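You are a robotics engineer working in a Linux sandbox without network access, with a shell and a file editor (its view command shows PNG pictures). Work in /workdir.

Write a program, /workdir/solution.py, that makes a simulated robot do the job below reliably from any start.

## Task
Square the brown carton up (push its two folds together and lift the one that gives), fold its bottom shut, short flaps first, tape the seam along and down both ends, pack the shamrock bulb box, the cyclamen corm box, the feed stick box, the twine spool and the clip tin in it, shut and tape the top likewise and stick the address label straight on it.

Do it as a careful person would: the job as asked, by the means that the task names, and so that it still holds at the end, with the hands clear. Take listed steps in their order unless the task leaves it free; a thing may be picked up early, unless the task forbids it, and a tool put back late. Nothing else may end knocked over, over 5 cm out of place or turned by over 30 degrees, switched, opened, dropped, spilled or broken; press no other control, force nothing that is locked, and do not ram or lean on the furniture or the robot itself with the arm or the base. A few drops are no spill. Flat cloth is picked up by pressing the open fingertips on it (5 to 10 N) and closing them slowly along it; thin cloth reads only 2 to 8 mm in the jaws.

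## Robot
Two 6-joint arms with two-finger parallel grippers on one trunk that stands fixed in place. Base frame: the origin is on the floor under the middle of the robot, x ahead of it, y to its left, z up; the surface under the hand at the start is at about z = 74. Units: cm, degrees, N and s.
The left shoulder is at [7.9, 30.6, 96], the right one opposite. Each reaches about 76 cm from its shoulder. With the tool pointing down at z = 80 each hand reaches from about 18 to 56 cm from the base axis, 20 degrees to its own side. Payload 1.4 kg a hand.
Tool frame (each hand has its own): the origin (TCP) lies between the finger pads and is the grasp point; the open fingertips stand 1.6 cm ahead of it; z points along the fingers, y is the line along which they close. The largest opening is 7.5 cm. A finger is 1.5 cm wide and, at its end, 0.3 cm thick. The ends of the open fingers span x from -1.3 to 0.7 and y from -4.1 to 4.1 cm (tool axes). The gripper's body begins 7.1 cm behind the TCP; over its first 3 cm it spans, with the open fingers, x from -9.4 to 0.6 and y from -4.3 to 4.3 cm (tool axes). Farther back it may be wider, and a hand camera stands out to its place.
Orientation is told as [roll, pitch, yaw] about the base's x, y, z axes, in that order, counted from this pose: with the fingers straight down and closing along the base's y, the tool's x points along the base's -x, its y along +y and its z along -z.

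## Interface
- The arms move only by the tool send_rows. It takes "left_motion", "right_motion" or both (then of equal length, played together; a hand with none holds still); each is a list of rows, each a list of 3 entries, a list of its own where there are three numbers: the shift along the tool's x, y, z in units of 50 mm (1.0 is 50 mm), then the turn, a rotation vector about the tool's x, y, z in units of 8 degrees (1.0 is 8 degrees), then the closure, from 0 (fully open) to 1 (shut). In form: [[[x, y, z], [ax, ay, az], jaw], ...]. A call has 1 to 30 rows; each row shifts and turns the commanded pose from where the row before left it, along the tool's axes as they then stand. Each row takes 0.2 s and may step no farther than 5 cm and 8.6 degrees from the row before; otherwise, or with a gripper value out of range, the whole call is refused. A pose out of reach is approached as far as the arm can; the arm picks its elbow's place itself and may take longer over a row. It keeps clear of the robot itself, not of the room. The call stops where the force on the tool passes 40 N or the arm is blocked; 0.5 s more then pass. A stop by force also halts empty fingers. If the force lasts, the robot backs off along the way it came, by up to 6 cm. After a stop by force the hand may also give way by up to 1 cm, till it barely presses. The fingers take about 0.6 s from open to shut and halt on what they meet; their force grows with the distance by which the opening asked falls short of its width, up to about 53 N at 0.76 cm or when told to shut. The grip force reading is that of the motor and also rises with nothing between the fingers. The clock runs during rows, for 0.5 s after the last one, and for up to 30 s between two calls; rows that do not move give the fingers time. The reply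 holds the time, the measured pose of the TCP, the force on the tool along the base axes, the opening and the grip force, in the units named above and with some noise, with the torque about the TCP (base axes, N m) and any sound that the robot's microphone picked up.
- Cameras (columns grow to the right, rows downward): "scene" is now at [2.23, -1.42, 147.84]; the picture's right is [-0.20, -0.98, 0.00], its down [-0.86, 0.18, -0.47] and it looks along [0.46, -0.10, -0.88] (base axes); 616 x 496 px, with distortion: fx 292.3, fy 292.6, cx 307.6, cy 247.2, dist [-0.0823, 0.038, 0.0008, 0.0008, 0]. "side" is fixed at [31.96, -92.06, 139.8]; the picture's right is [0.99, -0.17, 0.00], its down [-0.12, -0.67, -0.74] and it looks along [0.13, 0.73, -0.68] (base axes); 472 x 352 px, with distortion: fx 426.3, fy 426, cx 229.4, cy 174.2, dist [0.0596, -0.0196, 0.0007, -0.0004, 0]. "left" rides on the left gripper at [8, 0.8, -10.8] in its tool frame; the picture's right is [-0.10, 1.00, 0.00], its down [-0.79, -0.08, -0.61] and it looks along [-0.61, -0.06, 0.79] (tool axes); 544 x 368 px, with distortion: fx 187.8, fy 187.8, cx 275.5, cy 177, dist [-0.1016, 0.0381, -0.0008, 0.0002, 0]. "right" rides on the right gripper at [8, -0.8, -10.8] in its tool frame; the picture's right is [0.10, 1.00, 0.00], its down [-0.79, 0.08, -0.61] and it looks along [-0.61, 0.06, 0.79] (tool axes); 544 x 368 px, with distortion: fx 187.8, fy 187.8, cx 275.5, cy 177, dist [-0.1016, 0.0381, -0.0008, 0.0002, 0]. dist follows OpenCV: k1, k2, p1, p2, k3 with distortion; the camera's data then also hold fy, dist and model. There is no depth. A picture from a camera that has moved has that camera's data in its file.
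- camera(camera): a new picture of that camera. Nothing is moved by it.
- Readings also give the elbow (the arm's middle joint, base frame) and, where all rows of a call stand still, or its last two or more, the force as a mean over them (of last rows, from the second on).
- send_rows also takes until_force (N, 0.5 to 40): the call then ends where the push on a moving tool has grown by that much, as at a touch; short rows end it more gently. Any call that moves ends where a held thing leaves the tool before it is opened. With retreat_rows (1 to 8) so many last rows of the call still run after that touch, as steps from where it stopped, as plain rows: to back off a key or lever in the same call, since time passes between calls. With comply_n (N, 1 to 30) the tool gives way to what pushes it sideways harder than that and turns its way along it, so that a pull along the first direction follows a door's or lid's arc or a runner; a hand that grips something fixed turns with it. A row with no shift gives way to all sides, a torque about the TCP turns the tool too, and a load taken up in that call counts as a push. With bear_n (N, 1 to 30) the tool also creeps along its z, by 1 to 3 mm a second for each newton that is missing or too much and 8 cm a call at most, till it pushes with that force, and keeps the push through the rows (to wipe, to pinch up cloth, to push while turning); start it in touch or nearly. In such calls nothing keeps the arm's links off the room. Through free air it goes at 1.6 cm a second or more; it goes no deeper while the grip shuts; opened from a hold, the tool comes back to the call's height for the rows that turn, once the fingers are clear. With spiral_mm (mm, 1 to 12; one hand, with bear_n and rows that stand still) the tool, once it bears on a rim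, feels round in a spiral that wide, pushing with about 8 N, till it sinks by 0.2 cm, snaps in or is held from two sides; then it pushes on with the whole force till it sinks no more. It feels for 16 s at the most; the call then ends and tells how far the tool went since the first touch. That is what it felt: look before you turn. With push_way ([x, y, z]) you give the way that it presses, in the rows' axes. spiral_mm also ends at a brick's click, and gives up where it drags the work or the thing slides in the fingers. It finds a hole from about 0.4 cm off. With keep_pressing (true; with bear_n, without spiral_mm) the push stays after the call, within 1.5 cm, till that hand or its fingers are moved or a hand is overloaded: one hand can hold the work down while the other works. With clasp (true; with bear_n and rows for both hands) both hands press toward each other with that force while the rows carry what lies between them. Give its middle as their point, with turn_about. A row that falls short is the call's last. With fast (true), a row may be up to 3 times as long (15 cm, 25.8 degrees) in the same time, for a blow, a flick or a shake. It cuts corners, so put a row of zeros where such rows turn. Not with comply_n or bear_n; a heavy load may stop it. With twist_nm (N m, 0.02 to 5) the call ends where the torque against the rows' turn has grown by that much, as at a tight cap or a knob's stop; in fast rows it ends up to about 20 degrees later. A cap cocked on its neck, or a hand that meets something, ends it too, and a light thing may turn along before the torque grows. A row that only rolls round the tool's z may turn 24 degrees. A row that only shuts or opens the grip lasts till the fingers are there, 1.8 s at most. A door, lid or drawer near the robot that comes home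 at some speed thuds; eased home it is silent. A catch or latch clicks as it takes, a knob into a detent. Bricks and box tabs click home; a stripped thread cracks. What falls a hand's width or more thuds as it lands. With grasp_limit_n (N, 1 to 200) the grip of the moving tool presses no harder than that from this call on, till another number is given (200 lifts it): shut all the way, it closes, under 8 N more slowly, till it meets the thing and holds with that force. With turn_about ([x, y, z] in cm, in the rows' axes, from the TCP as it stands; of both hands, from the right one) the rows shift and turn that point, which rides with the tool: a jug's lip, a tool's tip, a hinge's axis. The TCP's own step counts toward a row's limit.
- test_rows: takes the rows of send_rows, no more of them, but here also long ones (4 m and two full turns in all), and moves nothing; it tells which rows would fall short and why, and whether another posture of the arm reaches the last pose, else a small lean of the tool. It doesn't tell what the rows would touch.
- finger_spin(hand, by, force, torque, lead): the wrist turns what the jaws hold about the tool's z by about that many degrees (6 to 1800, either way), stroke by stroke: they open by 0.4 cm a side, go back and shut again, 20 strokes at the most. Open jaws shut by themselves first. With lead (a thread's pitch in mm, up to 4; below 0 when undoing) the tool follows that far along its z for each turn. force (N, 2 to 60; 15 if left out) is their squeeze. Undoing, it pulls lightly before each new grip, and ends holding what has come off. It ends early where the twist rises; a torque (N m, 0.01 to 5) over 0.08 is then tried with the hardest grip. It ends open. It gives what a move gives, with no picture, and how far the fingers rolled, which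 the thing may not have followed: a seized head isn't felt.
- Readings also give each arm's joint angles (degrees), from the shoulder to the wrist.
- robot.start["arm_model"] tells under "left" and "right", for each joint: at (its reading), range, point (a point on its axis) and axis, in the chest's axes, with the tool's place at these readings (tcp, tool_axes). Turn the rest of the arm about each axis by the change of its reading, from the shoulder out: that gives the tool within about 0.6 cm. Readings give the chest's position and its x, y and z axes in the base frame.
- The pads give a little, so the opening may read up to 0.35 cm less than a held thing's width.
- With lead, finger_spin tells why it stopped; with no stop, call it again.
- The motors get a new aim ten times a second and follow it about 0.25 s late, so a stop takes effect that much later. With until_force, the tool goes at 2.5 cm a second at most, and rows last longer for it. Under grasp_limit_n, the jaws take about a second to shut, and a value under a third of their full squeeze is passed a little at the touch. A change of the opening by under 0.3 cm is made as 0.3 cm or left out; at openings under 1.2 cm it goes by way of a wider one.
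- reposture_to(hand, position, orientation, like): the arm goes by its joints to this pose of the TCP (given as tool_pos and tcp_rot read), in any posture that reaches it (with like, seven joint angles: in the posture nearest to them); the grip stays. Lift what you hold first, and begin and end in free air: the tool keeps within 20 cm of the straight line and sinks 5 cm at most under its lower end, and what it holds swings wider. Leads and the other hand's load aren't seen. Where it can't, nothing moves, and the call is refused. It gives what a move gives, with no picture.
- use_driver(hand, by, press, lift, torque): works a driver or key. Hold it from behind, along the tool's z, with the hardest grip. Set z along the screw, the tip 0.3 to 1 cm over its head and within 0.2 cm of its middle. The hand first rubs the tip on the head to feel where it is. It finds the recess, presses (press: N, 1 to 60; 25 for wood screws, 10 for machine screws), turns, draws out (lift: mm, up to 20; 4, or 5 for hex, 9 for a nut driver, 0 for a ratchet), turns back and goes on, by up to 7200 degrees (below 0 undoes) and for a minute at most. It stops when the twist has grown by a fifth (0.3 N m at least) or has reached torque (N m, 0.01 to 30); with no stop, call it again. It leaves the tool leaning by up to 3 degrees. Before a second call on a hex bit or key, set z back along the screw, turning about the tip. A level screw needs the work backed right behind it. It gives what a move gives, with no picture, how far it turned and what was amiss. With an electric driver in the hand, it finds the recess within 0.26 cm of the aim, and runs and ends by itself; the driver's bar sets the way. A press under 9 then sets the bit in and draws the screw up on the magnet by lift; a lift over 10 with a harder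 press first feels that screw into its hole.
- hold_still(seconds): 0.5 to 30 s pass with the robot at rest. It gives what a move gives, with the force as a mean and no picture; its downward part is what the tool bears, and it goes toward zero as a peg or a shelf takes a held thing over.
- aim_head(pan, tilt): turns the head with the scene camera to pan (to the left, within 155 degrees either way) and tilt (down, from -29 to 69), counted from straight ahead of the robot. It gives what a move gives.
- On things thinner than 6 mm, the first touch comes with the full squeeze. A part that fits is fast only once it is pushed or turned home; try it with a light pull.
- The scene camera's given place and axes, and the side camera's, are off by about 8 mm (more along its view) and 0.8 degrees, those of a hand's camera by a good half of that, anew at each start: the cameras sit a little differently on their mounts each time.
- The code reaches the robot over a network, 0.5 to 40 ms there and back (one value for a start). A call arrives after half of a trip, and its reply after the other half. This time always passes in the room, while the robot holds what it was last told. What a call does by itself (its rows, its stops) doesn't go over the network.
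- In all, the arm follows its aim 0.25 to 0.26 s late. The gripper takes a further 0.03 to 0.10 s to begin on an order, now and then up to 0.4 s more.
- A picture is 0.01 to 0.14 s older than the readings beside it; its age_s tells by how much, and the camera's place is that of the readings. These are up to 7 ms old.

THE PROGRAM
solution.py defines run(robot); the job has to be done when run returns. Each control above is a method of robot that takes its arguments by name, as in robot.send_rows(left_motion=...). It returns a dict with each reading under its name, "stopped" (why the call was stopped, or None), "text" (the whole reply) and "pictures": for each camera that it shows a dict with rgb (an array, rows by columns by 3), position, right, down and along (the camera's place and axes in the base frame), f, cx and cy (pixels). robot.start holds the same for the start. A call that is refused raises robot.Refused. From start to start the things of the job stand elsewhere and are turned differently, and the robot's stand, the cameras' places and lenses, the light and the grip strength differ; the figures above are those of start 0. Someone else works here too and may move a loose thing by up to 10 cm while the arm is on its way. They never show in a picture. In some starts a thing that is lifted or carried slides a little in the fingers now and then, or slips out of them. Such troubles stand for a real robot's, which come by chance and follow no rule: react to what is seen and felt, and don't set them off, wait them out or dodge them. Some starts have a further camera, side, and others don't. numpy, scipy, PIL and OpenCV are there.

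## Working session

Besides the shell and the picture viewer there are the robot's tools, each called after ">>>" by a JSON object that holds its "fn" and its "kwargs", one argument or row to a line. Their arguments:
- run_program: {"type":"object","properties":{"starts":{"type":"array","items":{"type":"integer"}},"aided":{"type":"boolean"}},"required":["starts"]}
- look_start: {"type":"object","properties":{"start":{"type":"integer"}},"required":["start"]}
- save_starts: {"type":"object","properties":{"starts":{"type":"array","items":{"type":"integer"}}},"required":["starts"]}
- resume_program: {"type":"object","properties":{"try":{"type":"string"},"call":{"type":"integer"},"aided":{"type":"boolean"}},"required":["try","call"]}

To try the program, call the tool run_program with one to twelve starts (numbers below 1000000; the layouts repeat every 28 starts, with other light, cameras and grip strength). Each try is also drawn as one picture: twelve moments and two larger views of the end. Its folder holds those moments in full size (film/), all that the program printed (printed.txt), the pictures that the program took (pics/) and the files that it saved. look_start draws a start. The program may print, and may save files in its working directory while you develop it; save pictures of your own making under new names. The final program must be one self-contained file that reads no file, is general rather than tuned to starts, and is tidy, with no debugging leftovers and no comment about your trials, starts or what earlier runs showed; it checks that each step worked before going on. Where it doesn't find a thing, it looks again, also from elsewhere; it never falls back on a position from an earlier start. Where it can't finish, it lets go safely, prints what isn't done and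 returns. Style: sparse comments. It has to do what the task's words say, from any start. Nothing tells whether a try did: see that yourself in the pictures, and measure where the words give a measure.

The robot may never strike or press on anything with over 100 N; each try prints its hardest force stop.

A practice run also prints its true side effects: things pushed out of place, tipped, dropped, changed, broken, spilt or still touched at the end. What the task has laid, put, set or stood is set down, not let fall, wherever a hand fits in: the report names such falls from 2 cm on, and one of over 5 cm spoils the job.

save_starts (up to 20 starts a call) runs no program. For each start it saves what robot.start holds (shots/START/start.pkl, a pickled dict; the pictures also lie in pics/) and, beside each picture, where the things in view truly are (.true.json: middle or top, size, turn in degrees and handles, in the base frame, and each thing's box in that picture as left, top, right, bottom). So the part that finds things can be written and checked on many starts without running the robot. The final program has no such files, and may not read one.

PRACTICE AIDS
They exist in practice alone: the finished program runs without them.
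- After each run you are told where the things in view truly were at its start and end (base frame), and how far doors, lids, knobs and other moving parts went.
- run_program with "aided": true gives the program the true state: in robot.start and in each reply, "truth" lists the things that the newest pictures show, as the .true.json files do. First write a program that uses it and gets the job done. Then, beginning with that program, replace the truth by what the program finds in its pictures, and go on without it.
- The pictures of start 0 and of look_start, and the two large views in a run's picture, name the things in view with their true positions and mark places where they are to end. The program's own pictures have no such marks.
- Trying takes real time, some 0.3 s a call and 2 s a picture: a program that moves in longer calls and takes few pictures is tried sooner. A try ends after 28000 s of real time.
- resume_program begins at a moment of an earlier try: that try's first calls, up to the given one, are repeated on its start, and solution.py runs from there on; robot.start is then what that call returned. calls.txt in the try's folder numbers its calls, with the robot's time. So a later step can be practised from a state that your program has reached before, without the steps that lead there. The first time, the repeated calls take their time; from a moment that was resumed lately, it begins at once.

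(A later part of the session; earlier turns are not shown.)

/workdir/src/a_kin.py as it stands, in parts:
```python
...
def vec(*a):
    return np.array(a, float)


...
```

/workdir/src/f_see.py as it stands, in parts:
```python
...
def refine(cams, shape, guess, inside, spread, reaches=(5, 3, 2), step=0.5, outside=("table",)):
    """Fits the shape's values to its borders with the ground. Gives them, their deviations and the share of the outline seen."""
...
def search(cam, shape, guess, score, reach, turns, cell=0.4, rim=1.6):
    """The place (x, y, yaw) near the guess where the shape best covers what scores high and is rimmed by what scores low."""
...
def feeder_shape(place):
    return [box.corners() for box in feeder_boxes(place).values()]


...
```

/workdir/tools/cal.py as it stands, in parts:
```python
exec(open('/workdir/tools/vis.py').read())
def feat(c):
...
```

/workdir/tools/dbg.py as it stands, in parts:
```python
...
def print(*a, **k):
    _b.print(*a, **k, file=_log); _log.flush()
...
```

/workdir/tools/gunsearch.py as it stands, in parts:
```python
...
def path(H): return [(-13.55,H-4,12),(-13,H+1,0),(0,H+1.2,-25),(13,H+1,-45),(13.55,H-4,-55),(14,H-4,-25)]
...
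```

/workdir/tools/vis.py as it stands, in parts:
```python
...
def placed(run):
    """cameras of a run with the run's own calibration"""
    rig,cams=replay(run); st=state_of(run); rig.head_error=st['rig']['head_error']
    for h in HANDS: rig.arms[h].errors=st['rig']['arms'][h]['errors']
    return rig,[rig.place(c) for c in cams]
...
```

View /workdir/v/a.png

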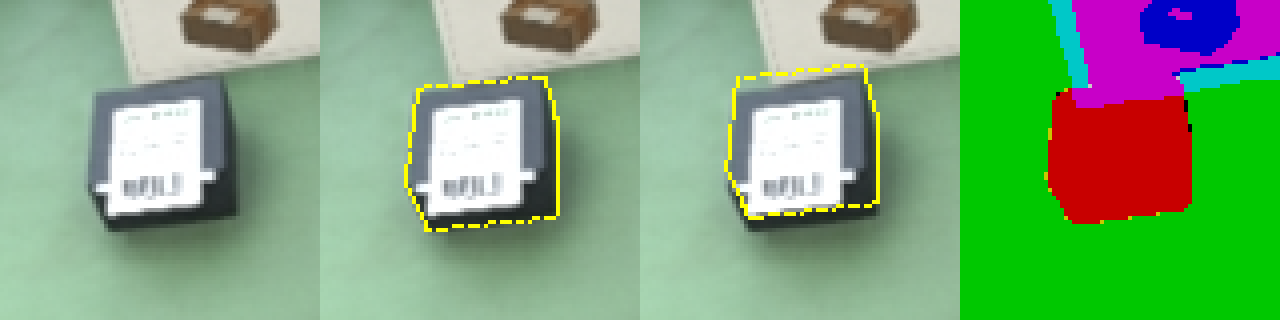

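```bash
cd /workdir && cat > tools/cracks.py <<'E'
import re,glob,sys
import numpy as np
def v(s): return np.array([float(x) for x in s.split()])
def hand(l,h):
    m=re.search(r'\| '+h+r' p\[([^\]]*)\] e\[([^\]]*)\] a(\d+) F\[([^\]]*)\]',l); return (v(m[1]),v(m[2]),int(m[3]),v(m[4])) if m else None
for d in sorted(sum((glob.glob(f'runs/{p}_*') for p in sys.argv[1:]),[])):
    try: L=open(d+'/log.txt').read().split('\n')
    except FileNotFoundError: continue
    cur=[];seen=None;lp=None
    for i,l in enumerate(L):
        if 'SEE square<open_up' in l: seen=(re.search(r'shear (\d+)',l)[1],(re.search(r'shear (\d+)',L[i+1]) or [0,'?'])[1], v(re.search(r'carton \[([^\]]*)\]',l)[1])[:2], re.search(r'way (\S+)',l)[1])
        if ' square<open_up | l' in l and not cur: lp=hand(l,'l')
        if 'crack<square' in l: cur.append(l)
        if 'SEE see_tube<square' in l and cur:
            t=hand(cur[1],'r'); a=hand(cur[5],'r'); m=hand(cur[6],'r')
            s=f"{d[5:]:12s} sh {seen[0]}/{seen[1]} at{seen[2].round(0)} {seen[3]} lz {lp[0][2]:.1f} touch {t[0][2]:.1f} e{t[1][2]:+.1f} F{t[3][2]:.0f} before {a[0][2]-t[0][2]:+.1f} meet {m[0][2]-t[0][2]:+.1f} in {m[1][1]:+.1f}"
            if len(cur)>8: s+=f" push l{hand(cur[7],'l')[1][1:]} r{hand(cur[7],'r')[1][1:]}"
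            print(s,'->',re.search(r'shear (\d+)',l)[1],(re.search(r'shear (\d+)',L[i+1]) or [0,'?'])[1]); cur=[]
E
python3 tools/cracks.py 1?? | sed 's/_start/_/; s/  */ /g' | cut -c1-150 | awk '{print}' > /tmp/cr.txt; wc -l /tmp/cr.txt; cat /tmp/cr.txt | tail -95
```

```text
102 /tmp/cr.txt
103_7 sh 2/2 at[ 55. -25.] -90.0 lz 75.3 touch 75.2 e-0.1 F2 before +0.5 meet +0.7 in +0.8 push l[-0.2 0.5] r[ 1.5 -0.3] -> 16 15
103_8 sh 2/2 at[ 38. -18.] -88.7 lz 75.3 touch 75.1 e-0.3 F4 before +0.7 meet +0.9 in +1.0 push l[-6. 3.8] r[9.6 2.6] -> 2 2
103_8 sh 2/2 at[ 39. -14.] -88.1 lz 75.0 touch 75.2 e-0.3 F3 before +0.5 meet +0.9 in +0.8 push l[-6.2 4.5] r[7.2 3.9] -> 6 2
103_8 sh 2/2 at[ 39. -16.] -84.0 lz 75.3 touch 75.2 e-0.2 F2 before +0.6 meet +0.9 in +1.1 push l[-0. 0.] r[1.6 0.5] -> 8 14
103_9 sh 2/2 at[ 34. -21.] -83.2 lz 75.2 touch 75.5 e+0.0 F3 before +0.6 meet +1.4 in +1.7 -> 2 2
103_9 sh 2/2 at[ 34. -19.] -85.8 lz 75.2 touch 75.2 e-0.1 F4 before +0.4 meet +0.7 in +1.1 push l[ 0.3 -0.1] r[1.7 0.3] -> 7 13
104_0 sh 2/2 at[ 43. -36.] -88.7 lz 75.6 touch 75.6 e+0.3 F7 before +0.5 meet +0.7 in +0.7 push l[-0.2 0.5] r[ 1.3 -0.1] -> 12 15
104_11 sh 2/2 at[ 40. -26.] -94.1 lz 75.3 touch 75.2 e-0.1 F0 before +0.6 meet +0.7 in +0.9 push l[-0.3 0.3] r[1.5 0.4] -> 9 14
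104_13 sh 2/2 at[ 47. -37.] -101.5 lz 75.3 touch 75.4 e+0.0 F5 before +0.5 meet +0.2 in +0.6 push l[0.2 0.4] r[ 2.1 -0.8] -> 2 2
104_13 sh 2/2 at[ 46. -35.] -101.0 lz 75.3 touch 75.3 e+0.0 F4 before +0.6 meet +0.7 in +0.4 push l[0.1 0.4] r[ 1.7 -0.8] -> 16 17
104_17 sh 2/2 at[ 38. -33.] -78.9 lz 75.2 touch 75.4 e+0.1 F4 before +0.4 meet +0.7 in +1.0 push l[0.1 0.2] r[1.5 0.2] -> 12 13
104_2 sh 2/2 at[ 52. -32.] -96.5 lz 75.5 touch 75.4 e+0.1 F6 before +0.5 meet +0.7 in +1.0 push l[-0.3 0.5] r[1.7 0.1] -> 13 13
104_20 sh 2/2 at[ 42. -40.] -85.2 lz 75.4 touch 75.6 e+0.3 F4 before +0.5 meet +0.6 in +0.6 push l[-0.2 0.3] r[ 1.3 -0.2] -> 12 14
104_22 sh 2/2 at[ 45. -30.] -90.1 lz 75.2 touch 75.3 e-0.0 F3 before +0.5 meet +0.6 in +0.9 push l[-0. 0.3] r[1.5 0. ] -> 15 15
104_3 sh 2/2 at[ 52. -25.] -87.6 lz 75.4 touch 75.3 e-0.1 F4 before +0.5 meet +0.6 in +0.6 push l[-0.6 0.3] r[ 1.3 -0.5] -> 16 16
104_6 sh 2/2 at[ 37. -35.] -87.1 lz 75.4 touch 75.5 e+0.2 F3 before +0.5 meet +0.7 in +1.2 push l[0.2 0.3] r[1.9 0.1] -> 9 12
104_7 sh 2/2 at[ 55. -25.] -90.0 lz 75.4 touch 75.2 e-0.1 F4 before +0.5 meet +0.7 in +0.7 push l[-0.4 0.5] r[ 1.5 -0.1] -> 15 14
104_8 sh 2/2 at[ 44. -19.] -95.7 lz 75.2 touch 75.7 e+0.2 F5 before +0.6 meet +1.2 in +1.6 -> 2 2
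104_8 sh 2/2 at[ 45. -18.] -96.8 lz 75.2 touch 75.1 e-0.4 F5 before +0.6 meet +0.2 in +0.7 push l[-0.4 0.1] r[ 1.5 -0.4] -> 2 2
104_8 sh 2/2 at[ 45. -17.] -96.4 lz 75.2 touch 75.1 e-0.3 F5 before +0.5 meet +0.6 in +0.6 push l[-0.4 0.1] r[1.3 0.2] -> 16 16
104_9 sh 2/2 at[ 38. -24.] -86.4 lz 75.2 touch 75.3 e-0.1 F5 before +0.5 meet +0.6 in +0.8 push l[-0.1 0. ] r[1.7 0.5] -> 9 14
108_1 sh 2/2 at[ 43. -18.] -98.2 lz 75.1 touch 75.0 e-0.3 F4 before +0.5 meet +0.5 in +0.1 push l[-0.1 -0.1] r[0.8 0. ] -> 18 18
108_10 sh 2/2 at[ 44. -32.] -101.0 lz 75.1 touch 75.1 e-0.2 F5 before +0.6 meet +0.7 in +0.7 push l[-0.1 0.2] r[1.4 0.4] -> 14 14
108_12 sh 2/2 at[ 49. -33.] -89.1 lz 75.6 touch 75.4 e+0.0 F4 before +0.5 meet +0.6 in +1.0 push l[-0.2 0.5] r[1.8 0.1] -> 11 14
108_14 sh 2/2 at[ 50. -15.] -89.9 lz 75.1 touch 75.3 e-0.0 F7 before +0.5 meet +0.7 in +0.8 push l[-0.3 0.1] r[1.3 0.2] -> 16 15
108_15 sh 2/2 at[ 48. -19.] -96.5 lz 75.1 touch 75.1 e-0.2 F5 before +0.6 meet +0.6 in +0.5 push l[-0.3 0.1] r[ 1.3 -0.2] -> 17 16
108_16 sh 2/2 at[ 45. -25.] -90.0 lz 75.2 touch 75.3 e-0.1 F6 before +0.4 meet +0.6 in +0.5 push l[-0.4 0.3] r[ 1.2 -0.1] -> 14 16
108_18 sh 2/2 at[ 55. -24.] -84.3 lz 75.3 touch 75.4 e+0.1 F4 before +0.6 meet +0.3 in +0.3 push l[-0.3 0.4] r[ 1.3 -0.9] -> 6 2
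108_18 sh 6/2 at[ 56. -23.] -84.5 lz 75.3 touch 75.6 e-0.9 F1 before +0.7 meet +0.7 in +0.2 push l[-0.5 0.4] r[ 1. -0.7] -> 18 18
108_19 sh 2/2 at[ 46. -23.] -109.0 lz 75.1 touch 75.2 e-0.1 F6 before +0.5 meet +0.5 in +0.4 push l[-0.7 0.1] r[ 1.2 -0.1] -> 17 14
108_21 sh 2/2 at[ 50. -28.] -99.9 lz 75.2 touch 75.3 e-0.1 F6 before +0.5 meet +0.6 in +0.6 push l[-0.4 0.3] r[ 1.6 -0.2] -> 15 14
108_23 sh 2/2 at[ 41. -16.] -78.4 lz 75.1 touch 75.0 e-0.3 F3 before +0.6 meet +0.6 in +1.0 push l[-0. -0.1] r[ 1.7 -0.1] -> 11 14
108_4 sh 2/2 at[ 50. -16.] -89.9 lz 75.1 touch 75.0 e-0.3 F5 before +0.6 meet +0.7 in +0.3 push l[-0.2 0.1] r[ 1. -0.] -> 19 18
108_5 sh 2/2 at[ 49. -16.] -89.9 lz 75.0 touch 74.9 e-0.4 F3 before +0.6 meet +0.5 in +0.4 push l[-0.4 0.1] r[ 1.2 -0.1] -> 17 16
111_13 sh 2/2 at[ 46. -37.] -99.2 lz 75.3 touch 75.4 e+0.1 F5 before +0.4 meet +0.6 in +0.3 push l[0. 0.4] r[ 1.7 -0.6] -> 16 17
111_19 sh 2/2 at[ 46. -23.] -108.9 lz 75.1 touch 75.2 e-0.1 F5 before +0.5 meet +0.6 in +0.8 push l[-0.5 0.1] r[ 1.6 -0.1] -> 16 14
111_2 sh 2/2 at[ 52. -32.] -96.5 lz 75.5 touch 75.4 e+0.1 F4 before +0.5 meet +0.7 in +0.5 push l[-0.7 0.5] r[1.1 0.2] -> 14 14
111_20 sh 2/2 at[ 45. -40.] -87.2 lz 75.3 touch 75.6 e+0.3 F5 before +0.4 meet +0.6 in +0.4 push l[-0.2 0.5] r[ 1.1 -0.2] -> 18 17
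111_23 sh 2/2 at[ 41. -16.] -78.9 lz 75.1 touch 75.0 e-0.3 F2 before +0.5 meet +0.6 in +1.0 push l[ 0. -0.1] r[ 1.7 -0.1] -> 9 13
111_24 sh 2/2 at[ 41. -30.] -91.7 lz 75.2 touch 75.0 e-0.3 F3 before +0.6 meet +0.6 in +1.1 push l[-0.1 0.2] r[ 1.8 -0. ] -> 11 14
111_25 sh 2/2 at[ 45. -31.] -96.7 lz 75.3 touch 75.4 e+0.1 F5 before +0.5 meet +0.6 in +0.3 push l[-0.4 0.3] r[ 1.1 -0.3] -> 18 18
111_26 sh 2/2 at[ 45. -20.] -89.9 lz 75.1 touch 75.1 e-0.2 F1 before +0.5 meet +0.7 in +0.4 push l[-0.1 0.1] r[ 1.1 -0.2] -> 18 18
111_27 sh 2/2 at[ 50. -22.] -88.5 lz 75.2 touch 75.6 e+0.2 F6 before +0.6 meet +0.8 in +1.9 -> 6 2
111_27 sh 6/2 at[ 51. -22.] -89.5 lz 75.2 touch 75.8 e-0.9 F1 before +0.6 meet +0.8 in +2.0 -> 1 2
111_27 sh 1/2 at[ 50. -22.] -89.3 lz 75.2 touch 75.7 e+0.2 F6 before +0.4 meet +0.8 in -0.4 push l[-8. 4.6] r[9.7 2.5] -> 2 2
111_27 sh 2/2 at[ 50. -24.] -85.1 lz 75.3 touch 75.6 e-0.1 F3 before +0.4 meet +0.7 in +0.5 push l[-7. 4.7] r[10.9 2.2] -> 3 2
111_27 sh 3/2 at[ 51. -26.] -82.0 lz 75.3 touch 76.2 e+0.4 F4 before +0.6 meet +0.9 in +2.0 -> 6 2
111_27 sh 2/2 at[ 51. -26.] -81.9 lz 75.3 touch 76.4 e+0.8 F7 before +0.3 meet +0.2 in +2.2 -> 6 2
111_27 sh 2/2 at[ 45. -22.] -95.7 lz 75.3 touch 75.0 e-0.3 F3 before +0.5 meet +0.7 in +0.5 push l[-0.5 0.2] r[1.2 0.4] -> 12 16
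111_5 sh 2/2 at[ 49. -16.] -89.9 lz 75.0 touch 74.9 e-0.4 F3 before +0.5 meet +0.5 in +0.3 push l[-0.4 0.1] r[ 1.3 -0.1] -> 18 16
111_7 sh 2/2 at[ 55. -25.] -89.9 lz 75.4 touch 75.2 e-0.1 F4 before +0.4 meet +0.6 in +0.6 push l[-0.5 0.5] r[ 1.3 -0.2] -> 17 15
111_8 sh 2/2 at[ 44. -19.] -96.6 lz 75.2 touch 75.1 e-0.2 F5 before +0.5 meet +0.5 in +0.7 push l[-0.4 0.1] r[ 1.5 -0.1] -> 16 15
116_28 sh 2/2 at[ 42. -36.] -88.6 lz 75.4 touch 75.7 e+0.3 F4 before +0.5 meet +0.6 in +0.6 push l[-0.1 0.5] r[ 1.2 -0.1] -> 12 15
116_30 sh 2/2 at[ 52. -31.] -96.6 lz 75.6 touch 75.4 e+0.1 F4 before +0.4 meet +0.7 in +0.7 push l[-0.6 0.6] r[ 1.4 -0. ] -> 14 14
116_33 sh 2/2 at[ 49. -15.] -89.8 lz 75.0 touch 74.9 e-0.4 F-1 before +0.5 meet +0.7 in +0.6 push l[-0.3 0.1] r[ 1.4 -0.1] -> 16 15
116_35 sh 2/2 at[ 54. -25.] -90.2 lz 75.5 touch 75.2 e-0.1 F4 before +0.6 meet +0.7 in +0.5 push l[-0.5 0.6] r[ 1.3 -0.1] -> 18 18
116_38 sh 2/2 at[ 44. -34.] -101.2 lz 75.2 touch 75.1 e-0.2 F3 before +0.5 meet +0.7 in +0.8 push l[-0. 0.3] r[1.4 0.2] -> 15 15
116_40 sh 2/2 at[ 49. -33.] -89.1 lz 75.6 touch 75.2 e-0.1 F4 before +0.5 meet +0.6 in +1.0 push l[-0.2 0.5] r[1.7 0. ] -> 11 13
116_41 sh 2/2 at[ 46. -36.] -99.2 lz 75.4 touch 75.4 e+0.1 F5 before +0.5 meet +0.7 in +0.4 push l[0. 0.4] r[ 1.4 -0.5] -> 18 18
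116_45 sh 2/2 at[ 38. -33.] -81.1 lz 75.3 touch 75.4 e+0.1 F3 before +0.5 meet +0.7 in +1.0 push l[-0. 0.2] r[1.5 0.1] -> 10 13
116_48 sh 2/2 at[ 43. -40.] -85.1 lz 75.3 touch 75.7 e+0.3 F3 before +0.5 meet +0.2 in +0.8 push l[-0.2 0.4] r[ 1.3 -0.1] -> 6 2
116_48 sh 6/2 at[ 43. -39.] -84.4 lz 75.3 touch 75.8 e-0.7 F0 before +0.6 meet +0.6 in +0.7 push l[-0.3 0.2] r[ 1.3 -0.5] -> 11 13
116_49 sh 2/2 at[ 48. -28.] -99.9 lz 75.2 touch 75.3 e+0.0 F4 before +0.6 meet +0.7 in +0.4 push l[-0.4 0.2] r[ 1.3 -0.3] -> 18 18
116_50 sh 2/2 at[ 45. -30.] -90.1 lz 75.2 touch 75.3 e+0.0 F4 before +0.6 meet +0.7 in +0.4 push l[-0.2 0.3] r[ 1.2 -0.1] -> 15 16
116_55 sh 2/2 at[ 47. -22.] -94.8 lz 75.1 touch 75.1 e-0.3 F4 before +0.6 meet +0.7 in +0.5 push l[-0.4 0.2] r[1.3 0.7] -> 11 16
118_29 sh 2/2 at[ 43. -19.] -99.2 lz 75.2 touch 75.0 e-0.3 F4 before +0.5 meet +0.5 in +0.1 push l[-0.2 0. ] r[0.7 0.1] -> 19 18
118_31 sh 2/2 at[ 52. -25.] -87.7 lz 75.4 touch 75.2 e-0.1 F5 before +0.6 meet +0.6 in +0.5 push l[-0.5 0.3] r[ 1.3 -0.3] -> 15 16
118_34 sh 2/2 at[ 37. -35.] -85.2 lz 75.5 touch 75.6 e+0.2 F5 before +0.5 meet +0.6 in +0.8 push l[-0.2 0.4] r[ 1.4 -0. ] -> 11 14
118_36 sh 2/2 at[ 44. -18.] -96.6 lz 75.2 touch 75.2 e-0.2 F4 before +0.4 meet +0.6 in +0.8 push l[-0.5 0.1] r[ 1.4 -0. ] -> 16 15
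118_37 sh 2/2 at[ 38. -25.] -85.7 lz 75.2 touch 76.1 e+0.6 F6 before +0.5 meet +1.2 in +1.8 -> 3 2
118_37 sh 3/2 at[ 38. -24.] -86.2 lz 75.2 touch 76.1 e+0.2 F5 before +0.6 meet +1.5 in +1.8 -> 3 2
118_37 sh 2/2 at[ 38. -22.] -85.0 lz 75.1 touch 75.4 e-0.0 F4 before +0.5 meet +1.0 in +1.1 push l[-6.5 4.9] r[8.1 4.2] -> 3 2
118_37 sh 2/2 at[ 35. -22.] -84.6 lz 75.1 touch 75.2 e-0.1 F4 before +0.6 meet +0.9 in +1.1 push l[-6.5 5.4] r[9.7 3. ] -> 6 2
118_37 sh 6/2 at[ 36. -23.] -84.2 lz 75.2 touch 75.9 e-0.7 F0 before +0.6 meet +1.3 in +1.7 -> 6 2
118_37 sh 6/2 at[ 36. -23.] -84.4 lz 75.2 touch 76.0 e-0.6 F0 before +0.3 meet +1.1 in +1.6 -> 6 2
118_37 sh 6/2 at[ 36. -22.] -84.7 lz 75.2 touch 75.9 e-0.7 F1 before +0.5 meet +1.2 in +1.7 -> 6 2
118_37 sh 6/2 at[ 36. -22.] -85.0 lz 75.2 touch 75.8 e-0.8 F-1 before +0.5 meet +1.5 in +1.8 -> 6 2
118_37 sh 6/2 at[ 36. -22.] -85.4 lz 75.2 touch 75.9 e-0.7 F1 before +0.3 meet +1.2 in +1.7 -> 6 2
118_37 sh 6/2 at[ 36. -21.] -86.5 lz 75.2 touch 75.9 e-0.6 F-0 before +0.6 meet +0.8 in +2.1 -> 6 2
118_37 sh 6/2 at[ 36. -21.] -86.8 lz 75.2 touch 75.9 e-0.6 F1 before +0.7 meet +1.0 in +2.2 -> 6 2
118_37 sh 6/2 at[ 36. -21.] -86.8 lz 75.2 touch 75.9 e-0.6 F0 before +0.3 meet +0.7 in +2.1 -> 2 2
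118_37 sh 2/2 at[ 36. -19.] -92.0 lz 75.1 touch 75.2 e-0.1 F4 before +0.5 meet +0.7 in +0.8 push l[-1.9 0.7] r[-0.5 -0.3] -> 4 8
118_37 sh 4/8 at[ 38. -17.] -89.6 lz 75.1 touch 75.2 e-0.6 F2 before +0.7 meet +0.7 in +0.3 push l[-5.4 3.5] r[7.6 1.4] -> 6 3
118_37 sh 6/2 at[ 36. -11.] -97.8 lz 75.1 touch 76.0 e-0.7 F2 before +0.3 meet +1.2 in +1.2 push l[-5.4 2.6] r[5.8 3.3] -> 6 2
118_37 sh 7/2 at[ 36. -11.] -98.0 lz 75.2 touch 76.0 e-0.6 F-1 before +0.5 meet +1.3 in +1.2 push l[-5.4 2.6] r[5.7 3.6] -> 6 2
118_37 sh 6/2 at[ 36. -11.] -97.9 lz 75.1 touch 76.2 e-0.4 F0 before +0.6 meet +1.4 in +1.1 push l[-5.3 2.6] r[5.8 3.5] -> 6 2
118_37 sh 6/2 at[ 36. -11.] -97.9 lz 75.2 touch 76.2 e-0.4 F1 before +0.4 meet +1.0 in +1.2 push l[-5.3 2.6] r[5.7 3.4] -> 6 2
118_37 sh 2/2 at[ 36. -11.] -97.9 lz 75.2 touch 75.3 e-0.1 F5 before +0.5 meet +0.8 in -0.1 push l[-1. -0.] r[0.9 0.2] -> 18 18
118_39 sh 2/2 at[ 41. -26.] -93.7 lz 75.3 touch 75.2 e-0.1 F-1 before +0.5 meet +0.7 in +1.2 push l[-0. 0.2] r[2.1 0.2] -> 10 14
118_44 sh 2/2 at[ 44. -25.] -90.2 lz 75.2 touch 75.2 e-0.1 F4 before +0.6 meet +0.7 in +0.5 push l[-0.1 0.3] r[ 1.4 -0.1] -> 14 14
118_52 sh 2/2 at[ 41. -30.] -91.6 lz 75.3 touch 75.0 e-0.3 F5 before +0.5 meet +0.7 in +1.0 push l[-0.1 0.2] r[ 1.7 -0.2] -> 12 15
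118_53 sh 2/2 at[ 43. -34.] -94.8 lz 75.5 touch 75.5 e+0.1 F4 before +0.4 meet +0.7 in +0.5 push l[-0.4 0.4] r[ 1.2 -0.3] -> 16 17
118_54 sh 2/2 at[ 44. -20.] -89.9 lz 75.0 touch 75.1 e-0.2 F4 before +0.6 meet +0.6 in +0.4 push l[-0.2 0.1] r[ 1.1 -0.2] -> 16 16
118_56 sh 2/2 at[ 42. -36.] -88.7 lz 75.6 touch 75.7 e+0.4 F3 before +0.5 meet +0.7 in +0.3 push l[-0.2 0.6] r[1. 0.] -> 14 16
118_69 sh 2/2 at[ 46. -36.] -99.3 lz 75.3 touch 75.4 e+0.1 F4 before +0.5 meet +0.6 in +0.4 push l[-0.1 0.4] r[ 1.4 -0.6] -> 15 17
```

```bash
cd /workdir && cat > /tmp/feed2.py <<'E'
exec(open('/workdir/tools/vis.py').read())
import os,re
from multiprocessing import Pool
def one(d):
    run=os.path.basename(d); out=[]
    rig,cams=placed(run); by={c.n:c for c in cams}
    for l in open(d+'/log.txt'):
        m=re.match(r'#(\d+) SEE feeder by scene: \[([^\]]*)\] TRUE \[([^\]]*)\] y(\S+)',l)
        if m and int(m[1]) in by:
            c=by[int(m[1])]; pl=vec(*map(float,m[2].split())); t=vec(*map(float,m[3].split(','))); t[2]=float(m[4])+90
            r=refine([c],lambda p:feeder_shape(p)[1:],pl,("white",),(1.5,1.5,4),(5,3,2),0.3,("grey","table"))
            r2=refine([c],lambda p:feeder_shape(p)[1:],pl+(1.5,0,2),("white",),(1.5,1.5,4),(5,3,2),0.3,("grey","table"))
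            out.append(f"{(pl-t).round(1)} -> {(r[0]-t).round(1)} {r[2]:.2f} ({np.abs(r2[0]-r[0]).max():.1f})")
    return run+' '+' | '.join(out)
with Pool(4) as p:
    for s in p.map(one,sorted(os.path.dirname(f) for f in glob.glob('/workdir/runs/11[689]_*/rec.pkl'))): print(re.sub(' +',' ',s))
E
nproc; python3 /tmp/feed2.py
```

```text
2
116_start28 [-0.1 0.6 -1.2] -> [-0.2 0.6 0.5] 0.94 (0.2) | [-0.1 0.6 -1.1] -> [-0.2 0.6 0.6] 0.94 (0.2)
116_start30 [ 0.1 0. -0.3] -> [0. 0.1 0.3] 0.95 (0.4) | [ 0.1 0.1 -0.5] -> [0. 0.1 0.3] 0.94 (0.5)
116_start33 [-0.7 0.2 -1.1] -> [-0.8 0.2 0.3] 0.95 (0.2) | [-0.7 0.2 -1.4] -> [-0.8 0.2 0.2] 0.94 (0.3)
116_start35 [-0.5 0.6 -1. ] -> [-0.6 0.6 -0.4] 0.95 (0.5) | [-0.5 0.6 -0.8] -> [-0.6 0.6 -0.4] 0.95 (0.5)
116_start38 [ 0.4 0.4 -0.1] -> [0.3 0.4 0. ] 0.95 (0.4) | [0.4 0.4 0. ] -> [0.3 0.4 0.1] 0.95 (0.5)
116_start40 [0. 0.4 0.2] -> [-0.1 0.4 0.3] 0.94 (0.2) | [0. 0.4 0. ] -> [-0.1 0.4 0.2] 0.93 (0.2)
116_start41 [-0.8 0. -0.1] -> [-0.8 -0. -0.1] 0.94 (0.3) | [-0.8 0. -0.2] -> [-0.8 -0. -0.1] 0.94 (0.3)
116_start45 [-0.4 0.7 0.6] -> [-0.6 0.6 0.4] 0.95 (0.5) | [-0.4 0.7 0.6] -> [-0.6 0.6 0.4] 0.93 (0.6)
116_start49 [ 0. 0.1 -1.1] -> [-0.2 0.1 0. ] 0.93 (0.4) | [ 0. 0.1 -1.3] -> [-0.2 0.1 -0. ] 0.93 (0.4)
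116_start50 [0. 0.1 0.1] -> [-0.1 0.1 -0.1] 0.95 (0.5) | [ 0. 0.1 -0.1] -> [-0.1 0.1 -0.2] 0.95 (0.6)
116_start55 [ 0.6 0.4 -0.9] -> [ 0.5 0.4 -0.1] 0.94 (0.4) | [ 0.6 0.4 -1.3] -> [ 0.5 0.4 -0.2] 0.95 (0.3)
118_start29 [0.7 0.4 0. ] -> [0.6 0.3 0.1] 0.94 (0.4) | [0.7 0.4 0.1] -> [0.6 0.3 0.1] 0.95 (0.4)
118_start31 [-0.7 -0.1 -0.8] -> [-0.9 -0.1 -0.6] 0.92 (0.8) | [-0.7 -0.1 -0.5] -> [-0.9 -0.1 -0.5] 0.93 (0.7)
118_start34 [-0.5 -0.2 1. ] -> [-0.6 -0.2 0.4] 0.95 (0.2) | [-0.5 -0.2 1. ] -> [-0.6 -0.2 0.3] 0.95 (0.2)
118_start39 [0.7 0.2 0.3] -> [0.6 0.3 0.1] 0.95 (0.2) | [0.7 0.3 0.1] -> [0.6 0.3 0.1] 0.95 (0.2)
118_start44 [-0.4 -0.1 -1.1] -> [-0.5 -0.2 -0.5] 0.95 (0.6) | [-0.4 -0.1 -1.5] -> [-0.5 -0.2 -0.6] 0.95 (0.6)
118_start53 [-0.1 -0.4 -1.5] -> [-0.2 -0.3 -0.3] 0.95 (0.3) | [-0.1 -0.3 -1.4] -> [-0.2 -0.3 -0.2] 0.95 (0.3)
118_start54 [-0.4 0.1 -1.3] -> [-0.4 0.1 -0.3] 0.93 (0.2) | [-0.3 0.1 -1.3] -> [-0.4 0.1 -0.3] 0.95 (0.2)
118_start56 [-0.2 0.4 -0.8] -> [-0.3 0.3 -0. ] 0.94 (0.4) | [-0.2 0.4 -0.9] -> [-0.2 0.3 0.1] 0.93 (0.4)
118_start69 [-0.8 0.1 -0. ] -> [-0.9 0.1 -0. ] 0.95 (0.3) | [-0.8 0.1 0. ] -> [-0.9 0.1 -0. ] 0.95 (0.3)
119_start36 [ 1.2 0.2 -1.1] -> [-0.6 0.4 -1. ] 0.93 (1.3)
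```

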